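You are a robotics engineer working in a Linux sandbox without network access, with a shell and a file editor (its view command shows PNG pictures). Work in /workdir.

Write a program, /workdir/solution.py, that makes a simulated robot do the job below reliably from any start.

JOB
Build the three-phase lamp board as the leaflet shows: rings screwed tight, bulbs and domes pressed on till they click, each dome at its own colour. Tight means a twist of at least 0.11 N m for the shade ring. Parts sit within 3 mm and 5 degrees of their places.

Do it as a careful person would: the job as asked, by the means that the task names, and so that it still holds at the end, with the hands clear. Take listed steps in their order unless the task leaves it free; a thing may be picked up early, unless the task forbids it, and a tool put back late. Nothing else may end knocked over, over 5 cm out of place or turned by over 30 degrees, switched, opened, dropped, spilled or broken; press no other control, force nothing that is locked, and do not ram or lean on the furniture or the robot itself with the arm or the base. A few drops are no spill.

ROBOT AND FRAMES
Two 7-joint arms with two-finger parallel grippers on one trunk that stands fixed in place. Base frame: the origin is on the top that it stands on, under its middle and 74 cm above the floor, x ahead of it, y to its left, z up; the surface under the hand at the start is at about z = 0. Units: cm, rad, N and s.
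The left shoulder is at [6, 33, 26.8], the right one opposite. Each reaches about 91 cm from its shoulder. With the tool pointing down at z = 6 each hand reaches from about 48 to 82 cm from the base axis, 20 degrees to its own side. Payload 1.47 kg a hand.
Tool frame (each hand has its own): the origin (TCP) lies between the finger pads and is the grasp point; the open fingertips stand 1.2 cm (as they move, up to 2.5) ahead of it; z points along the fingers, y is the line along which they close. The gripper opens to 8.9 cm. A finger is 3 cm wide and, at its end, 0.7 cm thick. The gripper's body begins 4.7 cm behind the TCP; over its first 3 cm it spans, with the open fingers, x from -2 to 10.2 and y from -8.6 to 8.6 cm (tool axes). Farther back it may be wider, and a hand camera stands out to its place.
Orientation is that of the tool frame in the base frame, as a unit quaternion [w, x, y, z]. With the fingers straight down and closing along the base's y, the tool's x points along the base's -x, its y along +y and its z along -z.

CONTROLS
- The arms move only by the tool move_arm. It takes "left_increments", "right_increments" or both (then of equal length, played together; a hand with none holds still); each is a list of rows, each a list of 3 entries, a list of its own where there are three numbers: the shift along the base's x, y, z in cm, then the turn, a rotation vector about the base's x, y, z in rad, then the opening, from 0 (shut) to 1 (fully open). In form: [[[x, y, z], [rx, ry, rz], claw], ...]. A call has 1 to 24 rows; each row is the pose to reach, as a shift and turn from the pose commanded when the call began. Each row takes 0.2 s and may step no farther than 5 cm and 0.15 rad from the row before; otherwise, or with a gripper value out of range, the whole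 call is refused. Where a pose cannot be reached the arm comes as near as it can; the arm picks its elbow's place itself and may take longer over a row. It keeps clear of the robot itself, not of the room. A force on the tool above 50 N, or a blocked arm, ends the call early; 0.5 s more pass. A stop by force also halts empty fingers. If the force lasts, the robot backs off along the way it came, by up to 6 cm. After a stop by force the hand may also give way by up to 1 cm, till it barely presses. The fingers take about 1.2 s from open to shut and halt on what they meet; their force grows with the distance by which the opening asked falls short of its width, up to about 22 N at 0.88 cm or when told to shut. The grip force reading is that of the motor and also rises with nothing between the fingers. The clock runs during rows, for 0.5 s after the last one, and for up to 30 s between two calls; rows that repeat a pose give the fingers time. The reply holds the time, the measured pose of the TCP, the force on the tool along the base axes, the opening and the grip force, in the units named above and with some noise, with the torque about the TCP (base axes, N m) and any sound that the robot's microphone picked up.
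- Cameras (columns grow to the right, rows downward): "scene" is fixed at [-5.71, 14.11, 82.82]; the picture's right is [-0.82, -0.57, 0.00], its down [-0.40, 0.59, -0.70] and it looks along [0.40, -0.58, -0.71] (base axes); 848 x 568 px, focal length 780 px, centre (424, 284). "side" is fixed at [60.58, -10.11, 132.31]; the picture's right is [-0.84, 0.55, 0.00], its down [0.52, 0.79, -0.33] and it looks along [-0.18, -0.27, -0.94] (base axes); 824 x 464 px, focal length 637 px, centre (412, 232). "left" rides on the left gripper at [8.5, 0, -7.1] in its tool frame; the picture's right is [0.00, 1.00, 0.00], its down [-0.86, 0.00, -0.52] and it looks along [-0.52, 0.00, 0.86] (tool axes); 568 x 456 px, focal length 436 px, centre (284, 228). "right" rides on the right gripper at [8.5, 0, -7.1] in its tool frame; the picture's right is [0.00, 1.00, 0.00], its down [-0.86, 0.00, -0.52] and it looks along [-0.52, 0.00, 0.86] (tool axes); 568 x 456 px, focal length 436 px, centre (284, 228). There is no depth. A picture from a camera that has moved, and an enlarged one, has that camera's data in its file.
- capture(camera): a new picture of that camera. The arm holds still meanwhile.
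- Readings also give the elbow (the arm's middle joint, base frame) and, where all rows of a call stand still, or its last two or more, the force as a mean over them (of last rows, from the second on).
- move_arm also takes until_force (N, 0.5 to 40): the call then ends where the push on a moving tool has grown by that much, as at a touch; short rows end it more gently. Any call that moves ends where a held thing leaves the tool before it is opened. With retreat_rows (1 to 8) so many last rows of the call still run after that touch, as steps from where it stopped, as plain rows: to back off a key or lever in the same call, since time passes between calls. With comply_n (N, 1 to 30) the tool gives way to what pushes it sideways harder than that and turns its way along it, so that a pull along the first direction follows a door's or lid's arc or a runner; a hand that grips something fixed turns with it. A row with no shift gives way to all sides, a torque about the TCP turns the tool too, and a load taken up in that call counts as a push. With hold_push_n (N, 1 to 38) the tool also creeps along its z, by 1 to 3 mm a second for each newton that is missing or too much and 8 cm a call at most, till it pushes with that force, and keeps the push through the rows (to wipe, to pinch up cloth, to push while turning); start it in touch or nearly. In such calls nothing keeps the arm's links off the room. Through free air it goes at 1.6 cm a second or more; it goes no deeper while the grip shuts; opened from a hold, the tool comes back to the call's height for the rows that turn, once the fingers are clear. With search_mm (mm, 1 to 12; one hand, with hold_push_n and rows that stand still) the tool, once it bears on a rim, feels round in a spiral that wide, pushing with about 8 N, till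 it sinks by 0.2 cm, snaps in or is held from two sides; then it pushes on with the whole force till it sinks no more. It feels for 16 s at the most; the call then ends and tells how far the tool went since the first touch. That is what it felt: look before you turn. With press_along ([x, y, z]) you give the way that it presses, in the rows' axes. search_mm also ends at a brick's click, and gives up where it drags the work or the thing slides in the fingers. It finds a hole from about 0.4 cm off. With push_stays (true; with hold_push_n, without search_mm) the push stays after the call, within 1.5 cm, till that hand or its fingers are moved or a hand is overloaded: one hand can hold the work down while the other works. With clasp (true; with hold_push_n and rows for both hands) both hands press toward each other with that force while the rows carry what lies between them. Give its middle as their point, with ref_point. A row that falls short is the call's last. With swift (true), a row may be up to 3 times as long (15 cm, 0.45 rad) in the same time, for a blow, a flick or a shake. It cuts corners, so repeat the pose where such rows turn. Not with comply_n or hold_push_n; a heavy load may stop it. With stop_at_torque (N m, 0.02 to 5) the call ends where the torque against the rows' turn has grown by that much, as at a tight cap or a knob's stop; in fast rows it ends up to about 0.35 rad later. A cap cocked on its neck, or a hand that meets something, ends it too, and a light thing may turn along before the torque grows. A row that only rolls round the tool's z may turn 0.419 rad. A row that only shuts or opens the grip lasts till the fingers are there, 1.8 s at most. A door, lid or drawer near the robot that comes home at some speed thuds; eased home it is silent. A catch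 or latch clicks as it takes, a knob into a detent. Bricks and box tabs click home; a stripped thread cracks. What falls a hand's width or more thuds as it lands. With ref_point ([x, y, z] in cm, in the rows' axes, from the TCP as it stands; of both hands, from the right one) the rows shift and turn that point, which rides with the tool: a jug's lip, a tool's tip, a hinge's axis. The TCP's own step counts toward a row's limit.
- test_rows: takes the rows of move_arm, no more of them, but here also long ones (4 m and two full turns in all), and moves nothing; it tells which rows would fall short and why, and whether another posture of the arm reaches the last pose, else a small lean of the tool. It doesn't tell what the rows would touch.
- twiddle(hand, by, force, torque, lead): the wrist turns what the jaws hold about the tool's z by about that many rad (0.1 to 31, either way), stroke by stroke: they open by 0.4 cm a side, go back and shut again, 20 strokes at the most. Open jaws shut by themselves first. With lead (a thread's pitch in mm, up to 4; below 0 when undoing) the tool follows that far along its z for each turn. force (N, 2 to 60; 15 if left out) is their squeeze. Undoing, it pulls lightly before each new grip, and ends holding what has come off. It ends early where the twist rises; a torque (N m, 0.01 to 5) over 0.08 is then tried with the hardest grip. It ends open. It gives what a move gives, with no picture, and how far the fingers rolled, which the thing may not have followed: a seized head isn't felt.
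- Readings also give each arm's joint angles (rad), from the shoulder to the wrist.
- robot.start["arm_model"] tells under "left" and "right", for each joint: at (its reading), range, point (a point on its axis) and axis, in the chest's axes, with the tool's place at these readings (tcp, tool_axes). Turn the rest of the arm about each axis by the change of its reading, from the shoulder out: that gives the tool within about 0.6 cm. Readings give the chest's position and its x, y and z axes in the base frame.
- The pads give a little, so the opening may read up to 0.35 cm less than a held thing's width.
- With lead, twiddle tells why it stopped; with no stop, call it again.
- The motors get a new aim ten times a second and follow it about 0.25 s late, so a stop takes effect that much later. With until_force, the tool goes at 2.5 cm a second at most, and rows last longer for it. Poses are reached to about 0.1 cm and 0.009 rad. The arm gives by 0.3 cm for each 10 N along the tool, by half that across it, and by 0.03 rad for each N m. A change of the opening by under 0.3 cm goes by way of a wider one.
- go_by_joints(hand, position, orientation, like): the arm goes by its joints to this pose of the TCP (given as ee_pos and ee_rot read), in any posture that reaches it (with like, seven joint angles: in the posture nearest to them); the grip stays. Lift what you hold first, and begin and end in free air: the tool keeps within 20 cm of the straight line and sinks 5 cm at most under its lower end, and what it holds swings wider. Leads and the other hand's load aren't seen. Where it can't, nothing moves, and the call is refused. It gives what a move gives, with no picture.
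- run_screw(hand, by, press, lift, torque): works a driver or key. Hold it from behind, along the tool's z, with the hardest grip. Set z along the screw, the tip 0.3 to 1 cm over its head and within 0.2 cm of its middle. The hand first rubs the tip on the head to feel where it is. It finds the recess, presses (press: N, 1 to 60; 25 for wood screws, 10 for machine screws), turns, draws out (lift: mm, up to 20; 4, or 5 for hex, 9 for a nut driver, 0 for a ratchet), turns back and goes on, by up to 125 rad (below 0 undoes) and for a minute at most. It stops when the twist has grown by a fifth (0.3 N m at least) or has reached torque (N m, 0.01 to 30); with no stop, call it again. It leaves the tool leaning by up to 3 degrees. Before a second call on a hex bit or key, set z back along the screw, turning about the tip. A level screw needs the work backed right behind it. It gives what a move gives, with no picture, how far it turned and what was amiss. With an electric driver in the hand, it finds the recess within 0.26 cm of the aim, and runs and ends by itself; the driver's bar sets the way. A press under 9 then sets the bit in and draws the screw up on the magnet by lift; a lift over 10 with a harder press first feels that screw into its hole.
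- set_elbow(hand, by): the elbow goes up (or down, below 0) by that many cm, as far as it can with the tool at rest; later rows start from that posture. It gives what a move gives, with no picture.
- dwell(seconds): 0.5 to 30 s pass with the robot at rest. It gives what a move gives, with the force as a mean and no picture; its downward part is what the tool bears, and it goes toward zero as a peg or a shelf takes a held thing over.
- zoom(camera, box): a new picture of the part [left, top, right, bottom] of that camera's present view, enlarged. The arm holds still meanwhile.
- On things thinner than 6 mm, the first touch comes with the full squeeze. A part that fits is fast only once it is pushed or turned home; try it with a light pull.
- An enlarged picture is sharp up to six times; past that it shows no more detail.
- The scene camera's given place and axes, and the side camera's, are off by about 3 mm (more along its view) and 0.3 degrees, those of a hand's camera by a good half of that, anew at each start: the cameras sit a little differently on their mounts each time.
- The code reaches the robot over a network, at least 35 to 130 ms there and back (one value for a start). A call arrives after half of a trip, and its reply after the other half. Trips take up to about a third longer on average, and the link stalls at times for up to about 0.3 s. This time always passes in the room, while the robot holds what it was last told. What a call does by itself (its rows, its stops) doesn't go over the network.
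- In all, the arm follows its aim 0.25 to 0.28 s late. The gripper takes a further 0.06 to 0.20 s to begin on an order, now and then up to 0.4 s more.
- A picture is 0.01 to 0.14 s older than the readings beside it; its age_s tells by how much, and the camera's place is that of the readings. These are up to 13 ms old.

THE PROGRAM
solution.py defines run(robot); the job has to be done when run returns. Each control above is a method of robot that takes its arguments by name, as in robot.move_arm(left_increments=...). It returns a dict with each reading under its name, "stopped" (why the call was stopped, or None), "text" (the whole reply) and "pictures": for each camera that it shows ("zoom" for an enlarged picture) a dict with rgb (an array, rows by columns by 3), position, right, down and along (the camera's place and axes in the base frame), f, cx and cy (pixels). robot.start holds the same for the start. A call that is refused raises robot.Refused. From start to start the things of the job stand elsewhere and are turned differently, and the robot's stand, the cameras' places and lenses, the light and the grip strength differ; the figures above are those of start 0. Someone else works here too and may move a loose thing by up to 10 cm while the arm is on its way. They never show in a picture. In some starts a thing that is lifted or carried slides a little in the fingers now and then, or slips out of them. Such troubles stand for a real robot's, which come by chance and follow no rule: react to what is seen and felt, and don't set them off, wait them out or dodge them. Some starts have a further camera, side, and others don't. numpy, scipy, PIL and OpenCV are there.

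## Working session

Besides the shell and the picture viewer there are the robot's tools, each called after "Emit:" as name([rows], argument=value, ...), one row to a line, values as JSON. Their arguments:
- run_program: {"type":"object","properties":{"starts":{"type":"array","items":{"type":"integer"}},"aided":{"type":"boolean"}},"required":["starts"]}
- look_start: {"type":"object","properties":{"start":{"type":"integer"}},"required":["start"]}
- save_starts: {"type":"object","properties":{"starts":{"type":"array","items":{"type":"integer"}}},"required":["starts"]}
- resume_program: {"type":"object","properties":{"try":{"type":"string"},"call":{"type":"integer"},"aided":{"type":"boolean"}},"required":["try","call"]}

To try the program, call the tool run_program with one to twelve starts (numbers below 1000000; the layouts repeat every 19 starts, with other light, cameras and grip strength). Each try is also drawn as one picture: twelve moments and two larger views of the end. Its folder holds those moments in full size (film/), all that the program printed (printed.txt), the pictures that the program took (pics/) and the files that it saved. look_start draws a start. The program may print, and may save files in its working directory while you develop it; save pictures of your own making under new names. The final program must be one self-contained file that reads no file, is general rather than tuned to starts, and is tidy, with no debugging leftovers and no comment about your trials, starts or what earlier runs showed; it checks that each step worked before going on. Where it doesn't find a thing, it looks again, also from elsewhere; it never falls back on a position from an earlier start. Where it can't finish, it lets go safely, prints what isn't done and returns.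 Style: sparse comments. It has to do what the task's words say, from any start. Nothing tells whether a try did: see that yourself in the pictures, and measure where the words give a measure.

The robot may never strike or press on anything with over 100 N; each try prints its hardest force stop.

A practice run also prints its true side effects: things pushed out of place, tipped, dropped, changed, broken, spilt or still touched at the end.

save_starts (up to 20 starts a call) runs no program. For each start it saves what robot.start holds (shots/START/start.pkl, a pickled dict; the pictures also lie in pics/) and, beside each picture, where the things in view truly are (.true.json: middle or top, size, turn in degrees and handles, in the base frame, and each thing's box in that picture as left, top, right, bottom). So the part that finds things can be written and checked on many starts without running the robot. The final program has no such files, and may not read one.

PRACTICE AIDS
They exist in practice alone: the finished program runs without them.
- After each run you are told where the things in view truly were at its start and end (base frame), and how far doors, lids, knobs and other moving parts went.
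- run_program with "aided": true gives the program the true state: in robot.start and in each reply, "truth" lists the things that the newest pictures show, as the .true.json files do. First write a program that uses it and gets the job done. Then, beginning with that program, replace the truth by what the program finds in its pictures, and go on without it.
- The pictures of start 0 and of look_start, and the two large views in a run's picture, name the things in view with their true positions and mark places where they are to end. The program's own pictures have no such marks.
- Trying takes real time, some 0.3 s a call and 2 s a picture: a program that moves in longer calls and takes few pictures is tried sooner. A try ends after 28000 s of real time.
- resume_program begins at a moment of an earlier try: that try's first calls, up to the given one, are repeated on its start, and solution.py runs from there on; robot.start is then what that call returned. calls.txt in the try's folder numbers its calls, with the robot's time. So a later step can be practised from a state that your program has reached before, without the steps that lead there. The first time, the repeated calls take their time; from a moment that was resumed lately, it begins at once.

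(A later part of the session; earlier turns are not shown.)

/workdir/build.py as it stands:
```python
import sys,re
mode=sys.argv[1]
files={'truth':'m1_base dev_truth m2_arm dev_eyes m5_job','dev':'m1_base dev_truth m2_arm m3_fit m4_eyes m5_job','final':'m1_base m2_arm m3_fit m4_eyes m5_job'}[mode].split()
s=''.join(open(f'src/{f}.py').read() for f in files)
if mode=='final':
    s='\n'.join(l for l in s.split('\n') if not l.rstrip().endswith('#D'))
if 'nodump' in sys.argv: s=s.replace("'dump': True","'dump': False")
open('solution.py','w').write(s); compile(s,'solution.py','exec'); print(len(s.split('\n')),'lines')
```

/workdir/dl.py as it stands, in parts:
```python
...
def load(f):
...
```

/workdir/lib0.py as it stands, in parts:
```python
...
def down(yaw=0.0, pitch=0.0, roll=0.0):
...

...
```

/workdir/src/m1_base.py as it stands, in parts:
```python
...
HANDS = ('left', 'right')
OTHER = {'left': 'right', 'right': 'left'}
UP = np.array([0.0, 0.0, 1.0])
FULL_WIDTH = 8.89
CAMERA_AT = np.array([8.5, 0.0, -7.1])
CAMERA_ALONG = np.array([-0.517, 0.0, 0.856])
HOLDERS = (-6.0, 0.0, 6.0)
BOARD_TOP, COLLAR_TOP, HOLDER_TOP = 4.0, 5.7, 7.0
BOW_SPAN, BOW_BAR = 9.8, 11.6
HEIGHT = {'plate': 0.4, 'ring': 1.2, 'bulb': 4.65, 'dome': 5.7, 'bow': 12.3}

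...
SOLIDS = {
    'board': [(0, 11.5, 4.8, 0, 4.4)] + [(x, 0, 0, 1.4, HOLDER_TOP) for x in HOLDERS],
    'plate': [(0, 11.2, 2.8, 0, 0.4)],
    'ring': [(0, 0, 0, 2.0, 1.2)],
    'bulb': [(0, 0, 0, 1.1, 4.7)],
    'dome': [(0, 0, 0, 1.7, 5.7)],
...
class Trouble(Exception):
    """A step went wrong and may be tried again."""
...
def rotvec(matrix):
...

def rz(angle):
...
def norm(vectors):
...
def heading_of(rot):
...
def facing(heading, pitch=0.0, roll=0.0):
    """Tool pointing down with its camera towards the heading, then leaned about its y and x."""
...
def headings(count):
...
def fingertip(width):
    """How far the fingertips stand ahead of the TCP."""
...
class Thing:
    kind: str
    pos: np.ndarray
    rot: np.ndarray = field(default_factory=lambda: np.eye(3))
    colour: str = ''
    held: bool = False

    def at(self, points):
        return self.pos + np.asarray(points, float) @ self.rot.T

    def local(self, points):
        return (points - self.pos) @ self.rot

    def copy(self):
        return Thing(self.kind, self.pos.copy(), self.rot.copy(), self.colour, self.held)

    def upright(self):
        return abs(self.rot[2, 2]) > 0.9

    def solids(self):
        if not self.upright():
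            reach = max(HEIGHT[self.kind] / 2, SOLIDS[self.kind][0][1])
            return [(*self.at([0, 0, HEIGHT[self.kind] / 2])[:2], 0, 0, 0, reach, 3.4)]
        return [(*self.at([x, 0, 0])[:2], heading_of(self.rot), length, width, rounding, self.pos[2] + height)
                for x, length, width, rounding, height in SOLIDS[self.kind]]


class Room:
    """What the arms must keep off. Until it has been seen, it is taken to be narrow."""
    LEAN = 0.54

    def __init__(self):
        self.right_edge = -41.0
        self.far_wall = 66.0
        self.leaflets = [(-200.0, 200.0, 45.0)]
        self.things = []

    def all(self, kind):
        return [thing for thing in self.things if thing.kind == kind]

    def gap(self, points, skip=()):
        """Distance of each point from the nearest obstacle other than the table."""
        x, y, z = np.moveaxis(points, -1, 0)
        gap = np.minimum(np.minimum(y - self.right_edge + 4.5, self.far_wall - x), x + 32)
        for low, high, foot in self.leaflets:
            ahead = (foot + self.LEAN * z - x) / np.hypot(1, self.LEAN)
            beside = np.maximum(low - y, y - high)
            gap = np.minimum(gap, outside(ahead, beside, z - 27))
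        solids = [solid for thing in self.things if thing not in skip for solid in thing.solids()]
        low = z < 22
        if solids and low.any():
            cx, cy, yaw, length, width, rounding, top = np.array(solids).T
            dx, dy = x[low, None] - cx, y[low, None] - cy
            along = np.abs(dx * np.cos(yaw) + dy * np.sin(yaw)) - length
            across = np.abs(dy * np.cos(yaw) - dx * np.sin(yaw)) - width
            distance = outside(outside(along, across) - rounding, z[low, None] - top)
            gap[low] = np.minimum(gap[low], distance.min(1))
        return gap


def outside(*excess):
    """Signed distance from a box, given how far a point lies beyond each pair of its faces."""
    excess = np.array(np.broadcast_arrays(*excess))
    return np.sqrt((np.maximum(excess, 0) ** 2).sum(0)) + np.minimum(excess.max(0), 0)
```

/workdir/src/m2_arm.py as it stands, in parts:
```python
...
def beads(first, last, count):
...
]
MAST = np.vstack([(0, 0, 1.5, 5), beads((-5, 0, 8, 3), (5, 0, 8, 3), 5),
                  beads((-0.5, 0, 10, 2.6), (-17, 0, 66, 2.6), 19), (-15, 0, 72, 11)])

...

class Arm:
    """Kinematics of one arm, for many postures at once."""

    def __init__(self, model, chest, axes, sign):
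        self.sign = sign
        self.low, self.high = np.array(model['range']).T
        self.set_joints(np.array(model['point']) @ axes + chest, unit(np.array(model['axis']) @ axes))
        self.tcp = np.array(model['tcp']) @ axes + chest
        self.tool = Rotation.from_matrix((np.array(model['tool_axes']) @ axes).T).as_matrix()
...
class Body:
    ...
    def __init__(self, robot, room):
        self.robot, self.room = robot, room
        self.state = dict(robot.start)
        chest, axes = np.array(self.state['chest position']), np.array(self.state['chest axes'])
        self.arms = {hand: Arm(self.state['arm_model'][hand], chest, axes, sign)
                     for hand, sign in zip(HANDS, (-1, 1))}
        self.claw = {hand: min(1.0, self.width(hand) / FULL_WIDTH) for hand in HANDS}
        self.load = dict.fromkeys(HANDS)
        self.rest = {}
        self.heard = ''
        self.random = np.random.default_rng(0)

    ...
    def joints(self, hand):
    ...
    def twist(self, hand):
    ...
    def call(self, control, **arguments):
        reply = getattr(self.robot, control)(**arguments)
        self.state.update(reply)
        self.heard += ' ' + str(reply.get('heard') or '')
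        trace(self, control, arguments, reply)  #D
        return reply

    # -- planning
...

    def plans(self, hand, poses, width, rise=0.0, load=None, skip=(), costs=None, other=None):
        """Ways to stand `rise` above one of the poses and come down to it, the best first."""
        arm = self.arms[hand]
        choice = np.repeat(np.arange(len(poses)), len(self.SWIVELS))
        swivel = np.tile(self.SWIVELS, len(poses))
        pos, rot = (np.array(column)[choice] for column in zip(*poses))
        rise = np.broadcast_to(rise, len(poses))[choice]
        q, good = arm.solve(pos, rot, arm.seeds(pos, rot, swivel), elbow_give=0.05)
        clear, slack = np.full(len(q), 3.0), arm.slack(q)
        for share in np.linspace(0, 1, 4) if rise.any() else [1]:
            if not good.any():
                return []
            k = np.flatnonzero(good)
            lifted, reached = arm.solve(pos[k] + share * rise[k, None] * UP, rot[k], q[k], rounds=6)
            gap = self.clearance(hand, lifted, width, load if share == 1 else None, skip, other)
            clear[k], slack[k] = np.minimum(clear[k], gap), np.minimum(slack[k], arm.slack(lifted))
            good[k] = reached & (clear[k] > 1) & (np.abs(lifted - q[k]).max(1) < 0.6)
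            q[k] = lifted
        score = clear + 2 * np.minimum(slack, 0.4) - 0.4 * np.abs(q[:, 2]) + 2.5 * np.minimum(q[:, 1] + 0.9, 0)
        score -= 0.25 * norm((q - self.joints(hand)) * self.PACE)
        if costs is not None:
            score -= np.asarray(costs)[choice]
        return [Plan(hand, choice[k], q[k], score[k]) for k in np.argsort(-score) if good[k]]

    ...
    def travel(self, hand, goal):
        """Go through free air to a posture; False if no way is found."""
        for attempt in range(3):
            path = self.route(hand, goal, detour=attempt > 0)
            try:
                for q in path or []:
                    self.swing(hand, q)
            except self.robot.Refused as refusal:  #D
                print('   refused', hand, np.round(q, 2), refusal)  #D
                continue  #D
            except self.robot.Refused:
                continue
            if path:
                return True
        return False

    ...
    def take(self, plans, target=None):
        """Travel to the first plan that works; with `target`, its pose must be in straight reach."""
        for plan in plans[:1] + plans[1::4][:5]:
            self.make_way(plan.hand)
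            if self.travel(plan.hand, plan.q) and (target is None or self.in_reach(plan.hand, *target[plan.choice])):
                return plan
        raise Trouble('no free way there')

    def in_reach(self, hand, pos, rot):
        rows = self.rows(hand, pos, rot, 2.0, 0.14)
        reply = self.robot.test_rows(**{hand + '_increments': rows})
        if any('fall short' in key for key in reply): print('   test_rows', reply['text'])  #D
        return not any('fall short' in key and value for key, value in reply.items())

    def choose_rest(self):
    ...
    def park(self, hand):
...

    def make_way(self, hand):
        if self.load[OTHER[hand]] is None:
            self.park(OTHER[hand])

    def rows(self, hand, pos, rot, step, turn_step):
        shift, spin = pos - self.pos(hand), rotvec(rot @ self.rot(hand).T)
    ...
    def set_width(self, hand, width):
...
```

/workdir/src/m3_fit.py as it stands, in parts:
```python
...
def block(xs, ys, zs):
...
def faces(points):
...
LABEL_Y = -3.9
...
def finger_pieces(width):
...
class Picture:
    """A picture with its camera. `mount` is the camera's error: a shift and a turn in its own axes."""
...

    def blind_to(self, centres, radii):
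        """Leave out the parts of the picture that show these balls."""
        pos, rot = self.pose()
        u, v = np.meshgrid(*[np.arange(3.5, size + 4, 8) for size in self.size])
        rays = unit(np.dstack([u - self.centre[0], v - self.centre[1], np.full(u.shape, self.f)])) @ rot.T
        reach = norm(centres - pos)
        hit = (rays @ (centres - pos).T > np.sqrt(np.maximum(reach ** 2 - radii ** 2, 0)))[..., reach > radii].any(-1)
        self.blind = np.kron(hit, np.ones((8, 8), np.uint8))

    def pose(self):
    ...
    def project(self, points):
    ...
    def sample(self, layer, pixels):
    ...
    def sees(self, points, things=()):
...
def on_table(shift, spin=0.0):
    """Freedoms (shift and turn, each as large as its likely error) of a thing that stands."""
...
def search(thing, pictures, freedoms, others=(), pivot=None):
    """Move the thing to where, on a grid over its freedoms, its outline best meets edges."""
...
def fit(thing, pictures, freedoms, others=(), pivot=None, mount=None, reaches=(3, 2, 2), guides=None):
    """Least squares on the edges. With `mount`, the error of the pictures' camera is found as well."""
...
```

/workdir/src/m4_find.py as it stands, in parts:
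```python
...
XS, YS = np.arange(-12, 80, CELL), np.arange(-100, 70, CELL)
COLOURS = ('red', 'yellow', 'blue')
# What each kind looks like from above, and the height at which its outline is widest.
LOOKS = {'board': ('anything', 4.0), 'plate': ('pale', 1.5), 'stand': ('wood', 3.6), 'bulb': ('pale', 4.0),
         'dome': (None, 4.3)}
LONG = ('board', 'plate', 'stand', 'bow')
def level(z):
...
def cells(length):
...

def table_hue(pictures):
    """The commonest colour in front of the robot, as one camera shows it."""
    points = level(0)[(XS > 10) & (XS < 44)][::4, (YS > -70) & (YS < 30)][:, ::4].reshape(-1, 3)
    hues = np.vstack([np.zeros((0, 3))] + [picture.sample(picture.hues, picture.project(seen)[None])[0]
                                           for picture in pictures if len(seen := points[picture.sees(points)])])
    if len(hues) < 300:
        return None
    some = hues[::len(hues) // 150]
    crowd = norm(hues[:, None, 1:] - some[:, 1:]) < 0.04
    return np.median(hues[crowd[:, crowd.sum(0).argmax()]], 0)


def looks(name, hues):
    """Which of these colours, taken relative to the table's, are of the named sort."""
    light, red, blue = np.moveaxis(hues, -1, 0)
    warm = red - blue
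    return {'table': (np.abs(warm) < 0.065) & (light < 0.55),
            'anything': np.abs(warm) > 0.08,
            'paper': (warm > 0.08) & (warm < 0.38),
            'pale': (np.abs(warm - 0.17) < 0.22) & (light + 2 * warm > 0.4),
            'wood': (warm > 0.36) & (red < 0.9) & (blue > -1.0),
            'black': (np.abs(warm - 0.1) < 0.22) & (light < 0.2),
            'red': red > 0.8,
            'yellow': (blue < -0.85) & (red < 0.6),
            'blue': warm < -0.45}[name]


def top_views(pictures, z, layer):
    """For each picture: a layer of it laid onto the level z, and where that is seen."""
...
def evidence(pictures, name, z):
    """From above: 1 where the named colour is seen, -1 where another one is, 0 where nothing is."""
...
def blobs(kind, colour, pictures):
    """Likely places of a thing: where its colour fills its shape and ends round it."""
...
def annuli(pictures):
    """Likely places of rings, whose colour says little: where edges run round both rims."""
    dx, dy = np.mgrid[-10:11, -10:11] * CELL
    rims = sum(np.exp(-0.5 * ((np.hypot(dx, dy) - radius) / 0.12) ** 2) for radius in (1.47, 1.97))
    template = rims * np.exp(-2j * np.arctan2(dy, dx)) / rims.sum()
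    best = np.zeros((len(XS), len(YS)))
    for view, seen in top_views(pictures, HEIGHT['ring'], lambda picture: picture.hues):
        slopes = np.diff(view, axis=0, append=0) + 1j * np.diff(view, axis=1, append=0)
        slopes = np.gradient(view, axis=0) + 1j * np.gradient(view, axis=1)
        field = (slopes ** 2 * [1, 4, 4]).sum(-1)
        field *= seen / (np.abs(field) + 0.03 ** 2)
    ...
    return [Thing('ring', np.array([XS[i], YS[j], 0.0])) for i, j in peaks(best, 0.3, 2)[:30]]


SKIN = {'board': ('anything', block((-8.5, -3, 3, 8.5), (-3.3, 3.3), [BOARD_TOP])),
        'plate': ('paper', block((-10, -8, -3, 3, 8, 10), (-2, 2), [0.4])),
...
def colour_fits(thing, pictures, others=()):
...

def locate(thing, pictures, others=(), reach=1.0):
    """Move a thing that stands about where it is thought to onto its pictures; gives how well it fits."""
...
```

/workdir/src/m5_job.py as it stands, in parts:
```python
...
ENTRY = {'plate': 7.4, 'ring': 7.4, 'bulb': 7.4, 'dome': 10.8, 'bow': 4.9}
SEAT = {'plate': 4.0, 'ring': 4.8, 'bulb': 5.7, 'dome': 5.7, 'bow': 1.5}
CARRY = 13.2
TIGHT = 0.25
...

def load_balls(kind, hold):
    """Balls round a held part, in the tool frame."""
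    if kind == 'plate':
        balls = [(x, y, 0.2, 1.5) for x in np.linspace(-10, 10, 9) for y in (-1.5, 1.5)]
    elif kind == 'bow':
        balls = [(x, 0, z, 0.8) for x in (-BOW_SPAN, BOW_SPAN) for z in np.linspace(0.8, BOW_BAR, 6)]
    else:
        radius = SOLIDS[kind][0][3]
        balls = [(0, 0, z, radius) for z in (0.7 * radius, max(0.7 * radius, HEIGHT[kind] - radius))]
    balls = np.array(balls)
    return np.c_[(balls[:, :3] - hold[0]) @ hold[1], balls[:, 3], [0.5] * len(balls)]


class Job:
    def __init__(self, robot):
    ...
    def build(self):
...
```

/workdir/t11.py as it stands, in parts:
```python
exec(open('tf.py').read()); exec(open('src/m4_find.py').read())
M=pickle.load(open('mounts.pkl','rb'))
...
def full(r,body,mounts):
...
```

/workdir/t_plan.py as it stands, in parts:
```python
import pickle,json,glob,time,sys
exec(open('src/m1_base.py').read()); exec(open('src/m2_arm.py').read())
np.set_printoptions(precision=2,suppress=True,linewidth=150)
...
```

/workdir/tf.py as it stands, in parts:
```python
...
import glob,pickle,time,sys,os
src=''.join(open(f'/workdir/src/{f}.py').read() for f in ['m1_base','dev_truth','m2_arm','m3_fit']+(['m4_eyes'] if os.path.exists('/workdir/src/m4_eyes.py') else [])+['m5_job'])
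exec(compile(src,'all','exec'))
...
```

View /workdir/v/a.png

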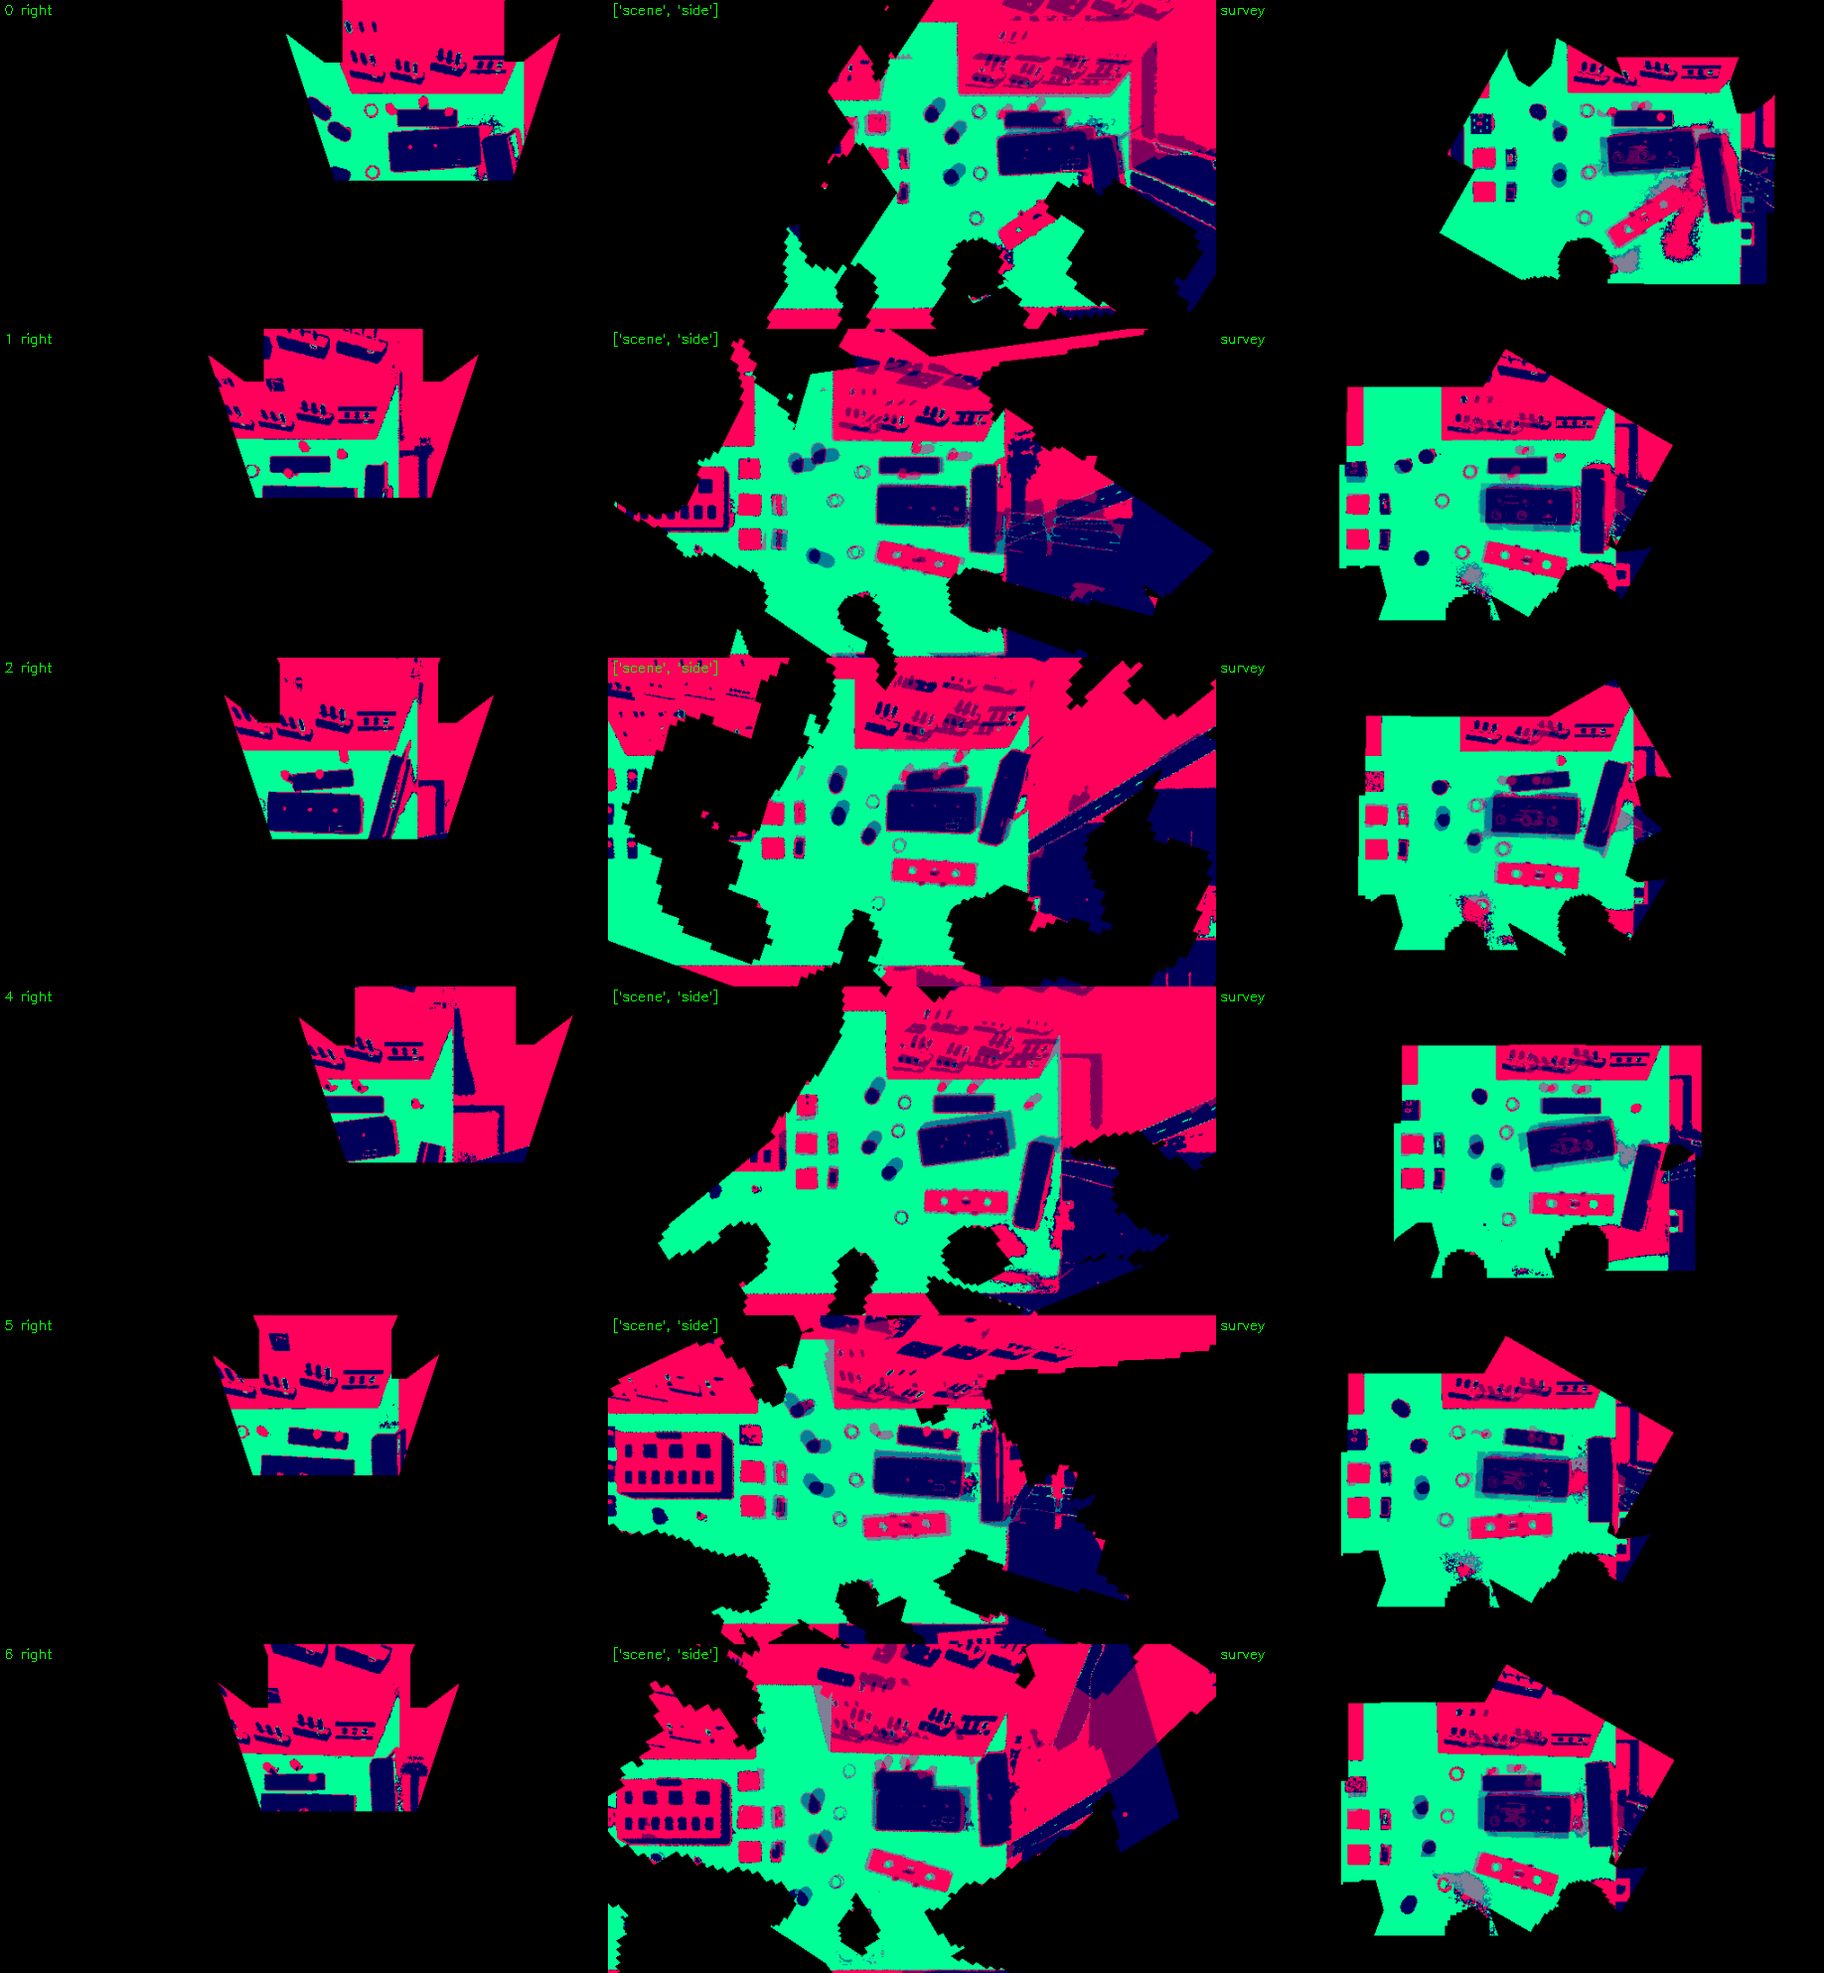

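```bash
cd /workdir && cp -r src src_aided && python3 - <<'E'
# ---- base
s=open('src/m1_base.py').read()
s=s.replace("'board': [(0, 11.5, 4.8, 0, 4.4)]","'board': [(0, 11.5, 4.8, 0, BOARD_TOP)]")
a=s.index("class Room:"); b=s.index("def outside(")
s=s[:a]+'''class Room:
    """What the arms must keep off. Until it has been seen, it is taken to be narrow and full."""
    LEAN = 0.54
    MAST_FOOT = [(0, 0, 0, 0, 0, 5.6, 4.6), (-2.3, 0, 0, 9.7, 2.9, 0, 9.6)]

    def __init__(self):
        self.right_edge = -41.0
        self.far_wall = 64.0
        self.leaflets = [(-200.0, 200.0, 45.0)]
        self.unknown = [(40, 0, 0, 24, 100, 0, 12.8)]
        self.things = []

    def all(self, kind):
        return [thing for thing in self.things if thing.kind == kind]

    def wall_gap(self, points):
        """Distance of each point from the shelf, the walls and the leaflets, which lean back."""
        x, y, z = np.moveaxis(points, -1, 0)
        gap = np.minimum(np.minimum(y - self.right_edge + 4.5, self.far_wall - x), x + 32)
        near = (x > 32) & (z < 40)
        low, high, foot = np.array(self.leaflets).T
        x, y, z = x[near, None], y[near, None], z[near, None]
        ahead = (foot + self.LEAN * z - x) / np.hypot(1, self.LEAN)
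        gap[near] = np.minimum(gap[near], outside(ahead, np.maximum(low - y, y - high), z - 27).min(1))
        return gap

    def gap(self, points, skip=()):
        """Distance of each point from the nearest obstacle other than the table."""
        gap = self.wall_gap(points)
        solids = [solid for thing in self.things if thing not in skip for solid in thing.solids()]
        low = points[..., 2] < 22
        gap[low] = np.minimum(gap[low], solid_gap(points[low], self.MAST_FOOT + self.unknown + solids))
        return gap


def solid_gap(points, solids):
    cx, cy, yaw, length, width, rounding, top = np.array(solids).T
    dx, dy = points[:, :1] - cx, points[:, 1:2] - cy
    along = np.abs(dx * np.cos(yaw) + dy * np.sin(yaw)) - length
    across = np.abs(dy * np.cos(yaw) - dx * np.sin(yaw)) - width
    return outside(outside(along, across) - rounding, points[:, 2:] - top).min(1)


'''+s[b:]
s=s.replace("HEIGHT = {'plate'","""SEAT = {'plate': 4.0, 'ring': 4.8, 'bulb': 5.7, 'dome': 5.7, 'bow': 1.5}
HEIGHT = {'plate'""")
open('src/m1_base.py','w').write(s)

# ---- arms
s=open('src/m2_arm.py').read()
s=s.replace("""MAST = np.vstack([(0, 0, 1.5, 5), beads((-5, 0, 8, 3), (5, 0, 8, 3), 5),
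                  beads((-0.5, 0, 10, 2.6), (-17, 0, 66, 2.6), 19), (-15, 0, 72, 11)])""","""MAST = np.vstack([beads((-0.5, 0, 10, 2.6), (-17, 0, 66, 2.6), 19), (-15, 0, 72, 11)])""")
s=s.replace('''class Arm:''','''def load_balls(kind, hold):
    """Balls round a part, in the frame of the tool whose pose in the part's frame is `hold`."""
    if kind == 'plate':
        balls = [(x, y, 0.2, 1.5) for x in np.linspace(-10, 10, 9) for y in (-1.5, 1.5)]
    elif kind == 'bow':
        balls = [(x, 0, z, 0.8) for x in (-BOW_SPAN, BOW_SPAN) for z in np.linspace(0.8, BOW_BAR, 6)]
    else:
        radius = SOLIDS[kind][0][3]
        balls = [(0, 0, z, radius) for z in (0.7 * radius, max(0.7 * radius, HEIGHT[kind] - radius))]
    balls = np.array(balls)
    return np.c_[(balls[:, :3] - hold[0]) @ hold[1], balls[:, 3], [0.5] * len(balls)]


class Arm:''')
s=s.replace("""        self.load = dict.fromkeys(HANDS)
""","""        self.part, self.hold, self.load = (dict.fromkeys(HANDS) for _ in range(3))
""")
s=s.replace("""        trace(self, control, arguments, reply)  #D
        return reply
""","""        for hand, part in self.part.items():
            if part:
                part.rot = self.rot(hand) @ self.hold[hand][1].T
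                part.pos = self.pos(hand) - part.rot @ self.hold[hand][0]
        trace(self, control, arguments, reply)  #D
        return reply

    def attach(self, hand, part):
        \"\"\"From now on the part rides with the tool.\"\"\"
        part.held = True
        self.part[hand], self.hold[hand] = part, (part.local(self.pos(hand)), part.rot.T @ self.rot(hand))
        self.load[hand] = load_balls(part.kind, self.hold[hand])

    def detach(self, hand):
        part = self.part[hand]
        part.held = False
        self.part[hand] = self.hold[hand] = self.load[hand] = None
        return part
""")
s=s.replace("""    def plans(self, hand, poses, width, rise=0.0, load=None, skip=(), costs=None, other=None):
        \"\"\"Ways to stand `rise` above one of the poses and come down to it, the best first.\"\"\"""","""    def plans(self, hand, poses, width, rise=0.0, load=None, skip=(), costs=None, other=None, need=1.0):
        \"\"\"Ways to stand shifted by `rise` from one of the poses and go straight to it, the best first.\"\"\"""")
s=s.replace("rise = np.broadcast_to(rise, len(poses))[choice]","rise = np.broadcast_to(rise, (len(poses), 3))[choice]\n        other = self.rest[OTHER[hand]] if other is None else other")
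s=s.replace("pos[k] + share * rise[k, None] * UP","pos[k] + share * rise[k]").replace("(clear[k] > 1) &","(clear[k] > need) &")
s=s.replace("print('   refused', hand, np.round(q, 2), refusal)","log('   refused', hand, np.round(q, 2), refusal)").replace("print('   test_rows'","log('   test_rows'")
s=s.replace("""            self.make_way(plan.hand)
""","""            self.park(OTHER[plan.hand])
""")
s=s.replace("""    def make_way(self, hand):
        if self.load[OTHER[hand]] is None:
            self.park(OTHER[hand])

""","")
open('src/m2_arm.py','w').write(s)

# ---- find
s=open('src/m4_find.py').read()
s=s.replace("'board': ('anything', 4.0)","'board': ('vivid', 4.0)").replace("'anything': np.abs(warm) > 0.08,","'vivid': np.abs(warm) > 0.36,").replace("'board': ('anything', block((-8.5, -3, 3, 8.5), (-3.3, 3.3)","'board': ('vivid', block((-10, -8.5, -3, 3, 8.5, 10), (-3.8, 3.8)")
s=s.replace("        slopes = np.diff(view, axis=0, append=0) + 1j * np.diff(view, axis=1, append=0)\n","")
a=s.index("def table_hue("); b=s.index("def looks(")
s=s[:a]+'''def table_samples(picture):
    """The nearly grey colours that a picture shows in front of the robot."""
    points = level(0)[cells(22):cells(56):4, cells(25):cells(130):4].reshape(-1, 3)
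    hues = picture.sample(picture.hues, picture.project(points)[None])[0][picture.sees(points)]
    return hues[(np.abs(hues[:, 1:]) < 0.2).all(1)]


def commonest(hues):
    if not len(hues):
        return np.array([4.6, 0.0, 0.0])
    crowd = norm(hues[:, None, 1:] - hues[::len(hues) // 100 + 1, 1:]) < 0.04
    return np.median(hues[crowd[:, crowd.sum(0).argmax()]], 0)


'''+s[b:]
a=s.index("def locate(")
s=s[:a]+'''# Heights at which a loose thing's underside may be, and how much of its outline must be on edges.
FLOORS = {'board': (0,), 'stand': (0,), 'plate': (1.2, 0), 'ring': (0,), 'bulb': (0, 0.4), 'dome': (0,), 'bow': (0.45,)}
SURE = {'board': 0.66, 'stand': 0.7, 'plate': 0.8, 'ring': 0.72, 'bulb': 0.6, 'dome': 0.7, 'bow': 0.66}


def locate(thing, pictures, others=(), reach=1.0):
    """Put a thing that stands about where it is thought to onto its pictures. Gives its merit, 0 if it is not there."""
    spin = 0.05 if thing.kind in LONG else 0.0
    probe = thing.copy()
    others = [other for other in others if other is not thing]
    search(probe, pictures, on_table(reach, spin), others)
    match = fit(probe, pictures, on_table(0.5, spin), others)
    colour = colour_fits(probe, pictures, others)
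    DEV['match'] = (round(match.share, 2), round(match.visible, 2), round(colour, 2), match.doubt)  #D
    if match.share < SURE[thing.kind] or match.doubt.max() > 0.3 or colour < 0.7:
        return 0.0
    thing.pos, thing.rot = probe.pos, probe.rot
    return match.share + 0.3 * colour


def versions(thing):
    """The ways in which a thing that is seen at a place may stand there."""
    spins = (0, np.pi) if thing.kind == 'board' else (0,)
    if thing.kind == 'stand':
        return [Thing('stand', thing.pos, thing.rot)]
    return [Thing(thing.kind, thing.pos + z * UP, thing.rot @ rz(spin), thing.colour)
            for z in FLOORS[thing.kind] for spin in spins]


def find(kind, colour, pictures, room, known):
    """Things of a kind that the pictures show apart from the known ones, the surest first."""
    def free(thing):
        middle = thing.pos[None] * [1, 1, 0] + 0.5 * UP
        taken = [solid for other in known + found if other.kind != 'bow' for solid in other.solids()]
        return (room.wall_gap(middle)[0] > 0.3 and middle[0, 1] > room.right_edge
                and solid_gap(middle, room.MAST_FOOT[:1] + taken)[0] > 0)

    found, merits = [], []
    for guess in annuli(pictures) if kind == 'ring' else blobs(kind, colour, pictures):
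        if free(guess):
            tries = [(locate(thing, pictures, known, 1.6 if kind == 'board' else 1.0), thing)
                     for thing in versions(guess)]
            merit, thing = max(tries, key=lambda pair: pair[0])
            if merit and free(thing):
                found.append(thing)
                merits.append(merit)
    return [found[k] for k in np.argsort(merits)[::-1]]


def label_colours(board, pictures):
    """The colour that is named at each holder, or None if the three are not seen."""
    labels = {}
    for x in HOLDERS:
        points = board.at(block(x + np.linspace(-1.2, 1.2, 5), [LABEL_Y], [BOARD_TOP]))
        hues = np.vstack([picture.sample(picture.hues, picture.project(points)[None])[0][picture.sees(points, [board])]
                          for picture in pictures])
        if not len(hues):
            return None
        _, red, blue = np.median(hues, 0)
        labels[x] = 'blue' if blue > red else 'yellow' if -blue > 1.5 * red else 'red'
    return labels if len(set(labels.values())) == 3 else None


def map_room(room, pictures):
    """Set the table's right edge and the leaflets' feet. Gives where bare table is seen."""
    def opened(mask, x, y):
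        return cv2.morphologyEx(mask.astype(np.uint8), cv2.MORPH_OPEN, np.ones((cells(x) | 1, cells(y) | 1))) > 0

    views = top_views(pictures, 0, lambda picture: looks('table', picture.hues))
    table = opened(sum((view > 0.5) & seen for view, seen in views) > 0, 0.75, 0.75)
    rows = YS[opened(table, 4, 1).sum(0) > 0]
    room.right_edge = min(room.right_edge, rows.min(initial=0))
    sheet = opened(~table, 8, 8) & opened(evidence(pictures, 'paper', 0) >= 0, 0.75, 6) & (XS > 44)[:, None]
    foot = np.where(sheet.any(0) & (YS > room.right_edge + 1), XS[sheet.argmax(0)], 80)
    room.leaflets, first = [], 0
    for k in range(1, len(YS) + 1):
        if k == len(YS) or np.ptp(foot[first:k + 1]) > 2:
            room.leaflets.append((YS[first] - 0.5, YS[k - 1] + 0.5, foot[first:k].min() - 0.2))
            first = k
    low, high, foot = max((row for row in room.leaflets if row[0] > room.right_edge and row[0] < room.right_edge + 30),
                          key=lambda row: row[1] - row[0], default=(0, 0, 45))
    room.far_wall = min(foot, 55) + 19
    room.leaflets = [row for row in room.leaflets if row[2] < 64] or [(low, high, foot)]
    return table


'''
open('src/m4_find.py','w').write(s)
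E
cat > src/dev_truth.py <<'E'
import pickle, time
np.set_printoptions(precision=2, suppress=True, linewidth=170)
KIND = {'lamp board': 'board', 'front plate': 'plate', 'shade ring': 'ring', 'push-in bulb': 'bulb', 'guard bow': 'bow',
        'guard stand': 'stand', 'red lamp dome': 'dome', 'blue lamp dome': 'dome', 'yellow lamp dome': 'dome'}
DEV = {'n': 0, 'calls': 0, 'dump': True, 'truth': [], 'time': 0, 'log': None}


def log(*words):
    if DEV['log'] is None:
        DEV['log'] = open('log.txt', 'w')
    print(f'[{DEV["calls"]} {DEV["time"]:.0f}s]', *words, file=DEV['log'], flush=True)


def trace(body, control, arguments, reply):
    DEV['calls'] += 1
    extra = {k: v for k, v in reply.items() if v and not k.startswith(
        ('left_', 'right_', 'chest', 'time', 'text', 'pictures', 'truth', 'stops so far', 'stopped in row')) and 'joints allow' not in k}
    if 'stopped' in extra and ('as much as was asked' in extra['stopped'] or 'amount asked' in extra['stopped']):
        del extra['stopped']
    if 'time' in reply:
        DEV['time'] = reply['time']
    if extra:
        log('      ', control, extra)
    if reply.get('truth'):
        DEV['truth'] = reply['truth']


def dump(body, picture, camera, tag):
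    DEV['n'] += 1
    if DEV['dump']:
        record = dict(picture, png=cv2.imencode('.jpg', picture['rgb'], [cv2.IMWRITE_JPEG_QUALITY, 97, cv2.IMWRITE_JPEG_SAMPLING_FACTOR, cv2.IMWRITE_JPEG_SAMPLING_FACTOR_444])[1], rgb=None, camera=camera, tag=tag, truth=DEV['truth'],
                      hands={h: (body.pos(h), body.rot(h), body.width(h), body.joints(h)) for h in HANDS},
                      things=[(t.kind, t.pos, t.rot, t.colour, t.held) for t in body.room.things + [p for p in body.part.values() if p]],
                      mounts=DEV.get('mounts'), call=DEV['calls'])
        pickle.dump(record, open(f'd{DEV["n"]:03d}_{tag}.pkl', 'wb'))


def as_thing(t):
    return Thing(KIND[t['name']], np.array([*t['centre'][:2], t['centre'][2] - t['size'][2] / 2 if t['tilt'] < 20 else 0]),
                 rz(np.radians(t['yaw'])), t['name'].split()[0] if 'dome' in t['name'] else '')


def versus(thing):
    mid = thing.at([0, 0, HEIGHT.get(thing.kind, {'board': 7, 'stand': 3.6}.get(thing.kind)) / 2])
    near = sorted([t for t in DEV['truth'] if KIND.get(t['name']) == thing.kind], key=lambda t: norm(t['centre'] - mid))
    text = f'{thing.colour}{thing.kind} {thing.pos} yaw {np.degrees(heading_of(thing.rot)):.1f} tilt {np.degrees(np.arccos(min(1, thing.rot[2, 2]))):.1f}'
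    if near:
        t = near[0]
        error = mid - t['centre']
        text += f' | err {error} yaw {t["yaw"]} tilt {t["tilt"]}' + (' BIGERR' if norm(error) > 0.3 else '')
    return text


def feel(body, hand, words):
    log(f'    {words} F={body.state[hand + "_wrist_force"]} Mz={body.twist(hand)} w={body.width(hand)} z={body.pos(hand)[2]}')


E
cat > src/m4_eyes.py <<'E'
def view_poses(target, distance, pitches, count=12):
    """Tool poses from which the hand's camera looks at the target; at a pitch of 0.54 it looks straight down."""
    rots = [facing(heading, pitch) for pitch in pitches for heading in headings(count)]
    return [(target - rot @ (CAMERA_AT + distance * CAMERA_ALONG), rot) for rot in rots]


def in_tool(rot, shift, spin):
    """Freedoms along and about the tool's axes."""
    freedoms = np.zeros((6, 6))
    freedoms[:3, :3], freedoms[3:, 3:] = (rot * shift).T, (rot * spin).T
    return freedoms


class Eyes:
    """Takes pictures and keeps the room's list of things true to them."""

    def __init__(self, body, room):
        self.body, self.room = body, room
        self.mounts, self.greys = {}, {}
        self.calibrated = set()
        self.labels = None
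        self.bare = None
        DEV['mounts'] = self.mounts  #D

    @property
    def board(self):
        return self.room.all('board')[0]

    def in_view(self):
        return self.room.things + [part for part in self.body.part.values() if part]

    def develop(self, camera, data):
        """A picture that knows where the robot hides the room, with colours relative to the table's."""
        body = self.body
        picture = Picture(data, self.mounts.setdefault(camera, np.zeros(6)))
        balls = [MAST, beads((-7, 0, 6, 4), (4.5, 0, 6, 3), 4)]
        for hand in HANDS:
            width, tool = body.width(hand), Thing('tool', body.pos(hand), body.rot(hand))
            (centres,), radii, keep, link = body.arms[hand].balls(body.joints(hand)[None], width)
            shown = (link < 7) | ((keep > 0.45) & (hand != camera))
            balls.append(np.c_[centres, radii + 0.5][shown])
            picture.covers.append((tool, [faces(piece) for piece in finger_pieces(width)]))
        picture.blind_to(np.vstack(balls))
        greys = self.greys.setdefault(camera, [])
        if len(greys) < 10:
            greys.append(table_samples(picture))
        picture.hues -= commonest(np.vstack(greys)).astype(np.float32)
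        table = np.abs(picture.hues[..., 1] - picture.hues[..., 2]) < 0.05
        if table.mean() > 0.1:
            picture.hues[..., 0] -= np.median(picture.hues[..., 0][table])
        return picture

    def shoot(self, camera, tag=''):
        data = self.body.call('capture', camera=camera)['pictures'][camera]
        dump(self.body, data, camera, tag)  #D
        return self.develop(camera, data)

    def view(self, target, distance, pitches=(0.54, 0.3), hands=('right', 'left')):
        """A picture of the target from above, by an empty hand if one gets there; none if no hand does."""
        body = self.body
        poses = view_poses(np.array(target, float), distance, pitches)
        costs = [0.5 * abs(rot[1, 0]) + 3 * (np.sin(pitches[0]) - rot[2, 0]) for _, rot in poses]
        for hand in sorted(hands, key=lambda hand: body.part[hand] is not None):
            plans = body.plans(hand, poses, FULL_WIDTH, load=body.load[hand], costs=costs)
            if plans:
                if not body.part[hand] and body.claw[hand] < 1:
                    body.set_width(hand, FULL_WIDTH)
                body.take(plans)
                return [self.shoot(hand, 'view')]
        return []

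    def overview(self, shifted=False):
        spots = (((12, 35), (32, 33), (48, 35), (32, 10), (12, 12), (32, 62), (10, 60), (50, 60)) if shifted
                 else ((22, 20), (42, 18), (42, 48), (20, 50)))
        return [picture for x, y in spots for picture in self.view((x, self.room.right_edge + y, 0), 42)]

    # -- the first look

    def explore(self):
        """Map the room, find the board and read its labels."""
        body, room = self.body, self.room
        pictures = [self.develop(camera, data) for camera, data in body.robot.start['pictures'].items()]
        map_room(room, pictures)
        for attempt in range(3):
            log('  room', room.right_edge, room.far_wall, np.round(room.leaflets, 1).tolist())  #D
            body.choose_rest()
            edge, close = room.right_edge, self.overview(attempt == 1)
            pictures += close
            self.bare = map_room(room, pictures)
            boards = find('board', '', close, room, [])
            if boards and room.right_edge > edge - 8:
                break
        if not boards:
            raise Trouble('the board is not in sight')
        log('  room', room.right_edge, room.far_wall, np.round(room.leaflets, 1).tolist())  #D
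        room.things[:] = boards[:1]
        self.labels = label_colours(self.board, self.calibrate('right') + close)
        if not self.labels:
            raise Trouble('the labels cannot be read')
        log('  labels', self.labels)  #D
        self.take_stock(close, [])
        room.unknown = []
        body.choose_rest()

    def calibrate(self, hand):
        """Find how the hand's camera sits on its mount, from views of the board from opposite sides."""
        if hand in self.calibrated:
            return []
        body, board, mount = self.body, self.board, self.mounts[hand]
        body.set_width(hand, FULL_WIDTH)
        for _ in range(3):
            used, guides = [], {}
            for pitch, distance in ((0.0, 21), (0.45, 22), (0.0, 26), (0.2, 20)):
                poses = view_poses(board.at([0, 0, 6]), distance, [pitch])
                costs = [sum(1.5 * np.cos(heading_of(rot) - heading) for heading in used)
                         + abs(rot[:, 0] @ board.rot[:, 0]) for _, rot in poses]
                plans = body.plans(hand, poses, FULL_WIDTH, costs=costs)
                if plans:
                    used.append(heading_of(poses[body.take(plans).choice][1]))
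                    picture, guide = self.shoot(hand, 'calib'), board.copy()
                    if locate(guide, [picture], self.room.things[1:], 1.5):
                        guides[picture] = guide
            pictures, probe = list(guides), board.copy()
            if len(pictures) == len(used):
                for reaches, guide in (((10,), guides), ((4, 3, 2, 2), None)):
                    match = fit(probe, pictures, on_table(0.5, 0.05), self.room.things[1:], None, mount, reaches, guide)
                log('  calibrated', hand, len(pictures), mount[:3], np.degrees(mount[3:]), round(match.share, 2), versus(probe))  #D
                if match.share > 0.8 or not pictures:
                    self.move_board(probe)
                    self.calibrated.add(hand)
                    return pictures
                mount[:] = 0
            self.seek_board()
        raise Trouble(f'the {hand} camera does not show the board as it should')

    # -- loose things

    def take_stock(self, pictures, fitted):
        """List the loose things anew; True if all that are still needed were found."""
        room = self.room
        known = [self.board] + fitted
        away = fitted + [part for part in self.body.part.values() if part]
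        complete = True
        for kind, colour, count in [('plate', '', 1), ('stand', '', 1), *[('dome', name, 1) for name in COLOURS],
                                    ('bulb', '', 3), ('ring', '', 3), ('bow', '', 1)]:
            count -= sum((thing.kind, thing.colour) == (kind, colour) for thing in away)
            if kind == 'bow':
                found = [Thing('bow', stand.pos + 0.45 * UP, stand.rot) for stand in known if stand.kind == 'stand']
                found = [bow for bow in found if count and locate(bow, pictures, known)]
            else:
                found = find(kind, colour, pictures, room, known)[:count] if count else []
            complete &= len(found) == count
            known += found
            for thing in found: log('  stock', versus(thing))  #D
            if len(found) < count: log('  stock MISSING', colour, kind, count - len(found))  #D
        room.things[:] = known
        return complete

    def survey(self, fitted):
        pictures = []
        for shifted in (False, True):
            pictures += self.overview(shifted)
            if self.refind_board(pictures) and self.take_stock(pictures, fitted):
                return

    def refine(self, thing, pictures, reach=1.0):
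        """Measure a loose thing again, or find it near by; True if it is seen."""
        if locate(thing, pictures, self.room.things, reach):
            log('  refine', DEV['match'], versus(thing))  #D
            return True
        log('  refine FAILED', DEV['match'], versus(thing))  #D
        known = [other for other in self.room.things if other is not thing]
        near = [] if thing.kind == 'bow' else find(thing.kind, thing.colour, pictures, self.room, known)
        for other in near[:1]:
            thing.pos, thing.rot = other.pos, other.rot
            log('  found again', versus(thing))  #D
        return bool(near)

    def crowding(self, thing, pos, rot, opening):
        """A cost for anything but bare table under the fingers."""
        if thing.kind != 'ring':
            return 0.0
        tips = block(np.linspace(-1.5, 1.5, 5), np.outer((1, -1), (0.3, 0.7, 1.1)).ravel(), [fingertip(opening)])
        x, y, _ = (pos + (tips + [0, opening / 2, 0] * np.sign(tips)) @ rot.T).T
        return 3 * np.mean(~self.bare[np.searchsorted(XS, x) - 1, np.searchsorted(YS, y) - 1])

    # -- the board

    def move_board(self, place):
        """Set the board's place, and with it that of the parts on it."""
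        board = self.board
        for thing in self.room.things[:0:-1]:
            if thing.fitted:
                thing.pos, thing.rot = place.at(board.local(thing.pos)), place.rot @ board.rot.T @ thing.rot
        board.pos, board.rot = place.pos, place.rot

    def measure_board(self, pictures, reach=0.8):
        """True if the board is seen about where it is thought to be."""
        probe, others = self.board.copy(), self.in_view()[1:]
        if not locate(probe, pictures, others, reach):
            log('  board FAILED', DEV['match'], versus(probe))  #D
            return False
        log('  board', DEV['match'], 'moved', probe.pos - self.board.pos, versus(probe))  #D
        self.move_board(probe)
        return True

    def refind_board(self, pictures):
        if self.measure_board(pictures):
            return True
        for guess in blobs('board', '', pictures):
            flip = np.pi if guess.rot[:, 0] @ self.board.rot[:, 0] < 0 else 0
            before = self.board.copy()
            self.move_board(Thing('board', guess.pos, guess.rot @ rz(flip)))
            if self.measure_board(pictures, 1.6):
                return True
            self.move_board(before)
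        return False

    def seek_board(self):
        if not (self.refind_board(self.view(self.board.pos, 42)) or self.refind_board(self.overview())):
            raise Trouble('the board is not in sight')

    def height_over(self, part, pictures):
        """How far a part on the board is above where it is thought to be; None if it is not seen there."""
        probe = part.copy()
        others = [other for other in self.in_view() if other is not part]
        tilt = 0.03 if part.kind in LONG else 1e-6
        freedoms = in_tool(part.rot, (0.06, 0.06, 0.5), (tilt, tilt, 0.1 * tilt))
        search(probe, pictures, 3 * freedoms[2:3], others)
        match = fit(probe, pictures, freedoms, others)
        colour = colour_fits(probe, pictures, others)
        ends = block((-10, 10) if part.kind in LONG else [0], [0], [0])
        log('  check', round(match.share, 2), round(match.visible, 2), round(colour, 2), match.doubt[2].round(2), (probe.at(ends) - part.at(ends))[:, 2], versus(probe))  #D
        if match.share < 0.55 or colour < 0.6:
            return None
        return (probe.at(ends) - part.at(ends))[:, 2].max()

    # -- a part in the hand

    def measure_hold(self, hand, pictures, slid=False):
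        """Measure how the part sits in the fingers. Gives how far it has moved there, or None if it is not seen."""
        body, part = self.body, self.body.part[hand]
        probe, tool = part.copy(), body.rot(hand)
        if slid:
            freedoms = in_tool(tool, (0.5, 0.15, 0.5), (0.03, 0.08, 0.015))
            search(probe, pictures, 2.5 * freedoms[[0, 2, 4]], self.room.things, body.pos(hand))
        else:
            freedoms = in_tool(tool, (0.04, 0.1, 0.15), (0.006, 0.004, 0.01))
        match = fit(probe, pictures, freedoms, self.room.things, body.pos(hand), reaches=(6, 4, 3, 2))
        moved = norm(probe.pos - part.pos) + 3 * norm(rotvec(probe.rot @ part.rot.T))
        log('  hold', slid, round(match.share, 2), round(match.visible, 2), (probe.pos - part.pos) @ tool, np.degrees(rotvec(probe.rot @ part.rot.T) @ tool), versus(probe))  #D
        if match.share < 0.62:
            return None
        body.attach(hand, probe)
        return moved

    def side_look(self, hand):
        """A picture of the held part from its side, by the other hand, set right on the board in it."""
        body, part, helper = self.body, self.body.part[hand], OTHER[hand]
        target = part.at([0, 0, 3.0 if part.kind == 'bow' else 0.0])
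        poses = view_poses(target, 32 if part.kind == 'bow' else 25, (-0.2, -0.45, 1.25, 1.5), 18)
        costs = [4 * abs(rot @ CAMERA_ALONG @ body.rot(hand)[:, 0]) for _, rot in poses]
        for plan in body.plans(helper, poses, body.width(helper), costs=costs, other=body.joints(hand))[:12:3]:
            if body.travel(helper, plan.q):
                picture = self.shoot(helper, 'side')
                body.park(helper)
                picture.mount = picture.mount.copy()
                guide, others = self.board.copy(), self.in_view()[1:]
                if locate(guide, [picture], others):
                    for reaches, guides in (((10,), {picture: guide}), ((3, 2), None)):
                        fit(self.board.copy(), [picture], on_table(0.001), others, None, picture.mount, reaches, guides)
                log('  side look', DEV['match'], picture.mount - self.mounts[helper], picture.pose()[1][:, 2])  #D
                return [picture]
        log('  side look IMPOSSIBLE')  #D
        return []


E
python3 - <<'E'
s=open('/workdir/src/m3_fit.py').read()
s=s.replace('''    def blind_to(self, centres, radii):
        """Leave out the parts of the picture that show these balls."""
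        pos, rot = self.pose()
''','''    def blind_to(self, balls):
        """Leave out the parts of the picture that show these balls."""
        (pos, rot), centres, radii = self.pose(), balls[:, :3], balls[:, 3]
''')
open('/workdir/src/m3_fit.py','w').write(s)
s=open('/workdir/src/m1_base.py').read()
s=s.replace("    held: bool = False\n","    held: bool = False\n    fitted: bool = False\n")
open('/workdir/src/m1_base.py','w').write(s)
s=open('/workdir/build.py').read()
s=s.replace("m3_fit m4_eyes","m3_fit m4_find m4_eyes")
open('/workdir/build.py','w').write(s)
s=open('/workdir/tf.py').read()
s=s.replace("(['m4_eyes'] if os.path.exists('/workdir/src/m4_eyes.py') else [])","['m4_find','m4_eyes']")
open('/workdir/tf.py','w').write(s)
E
```

```text
(no output)
```

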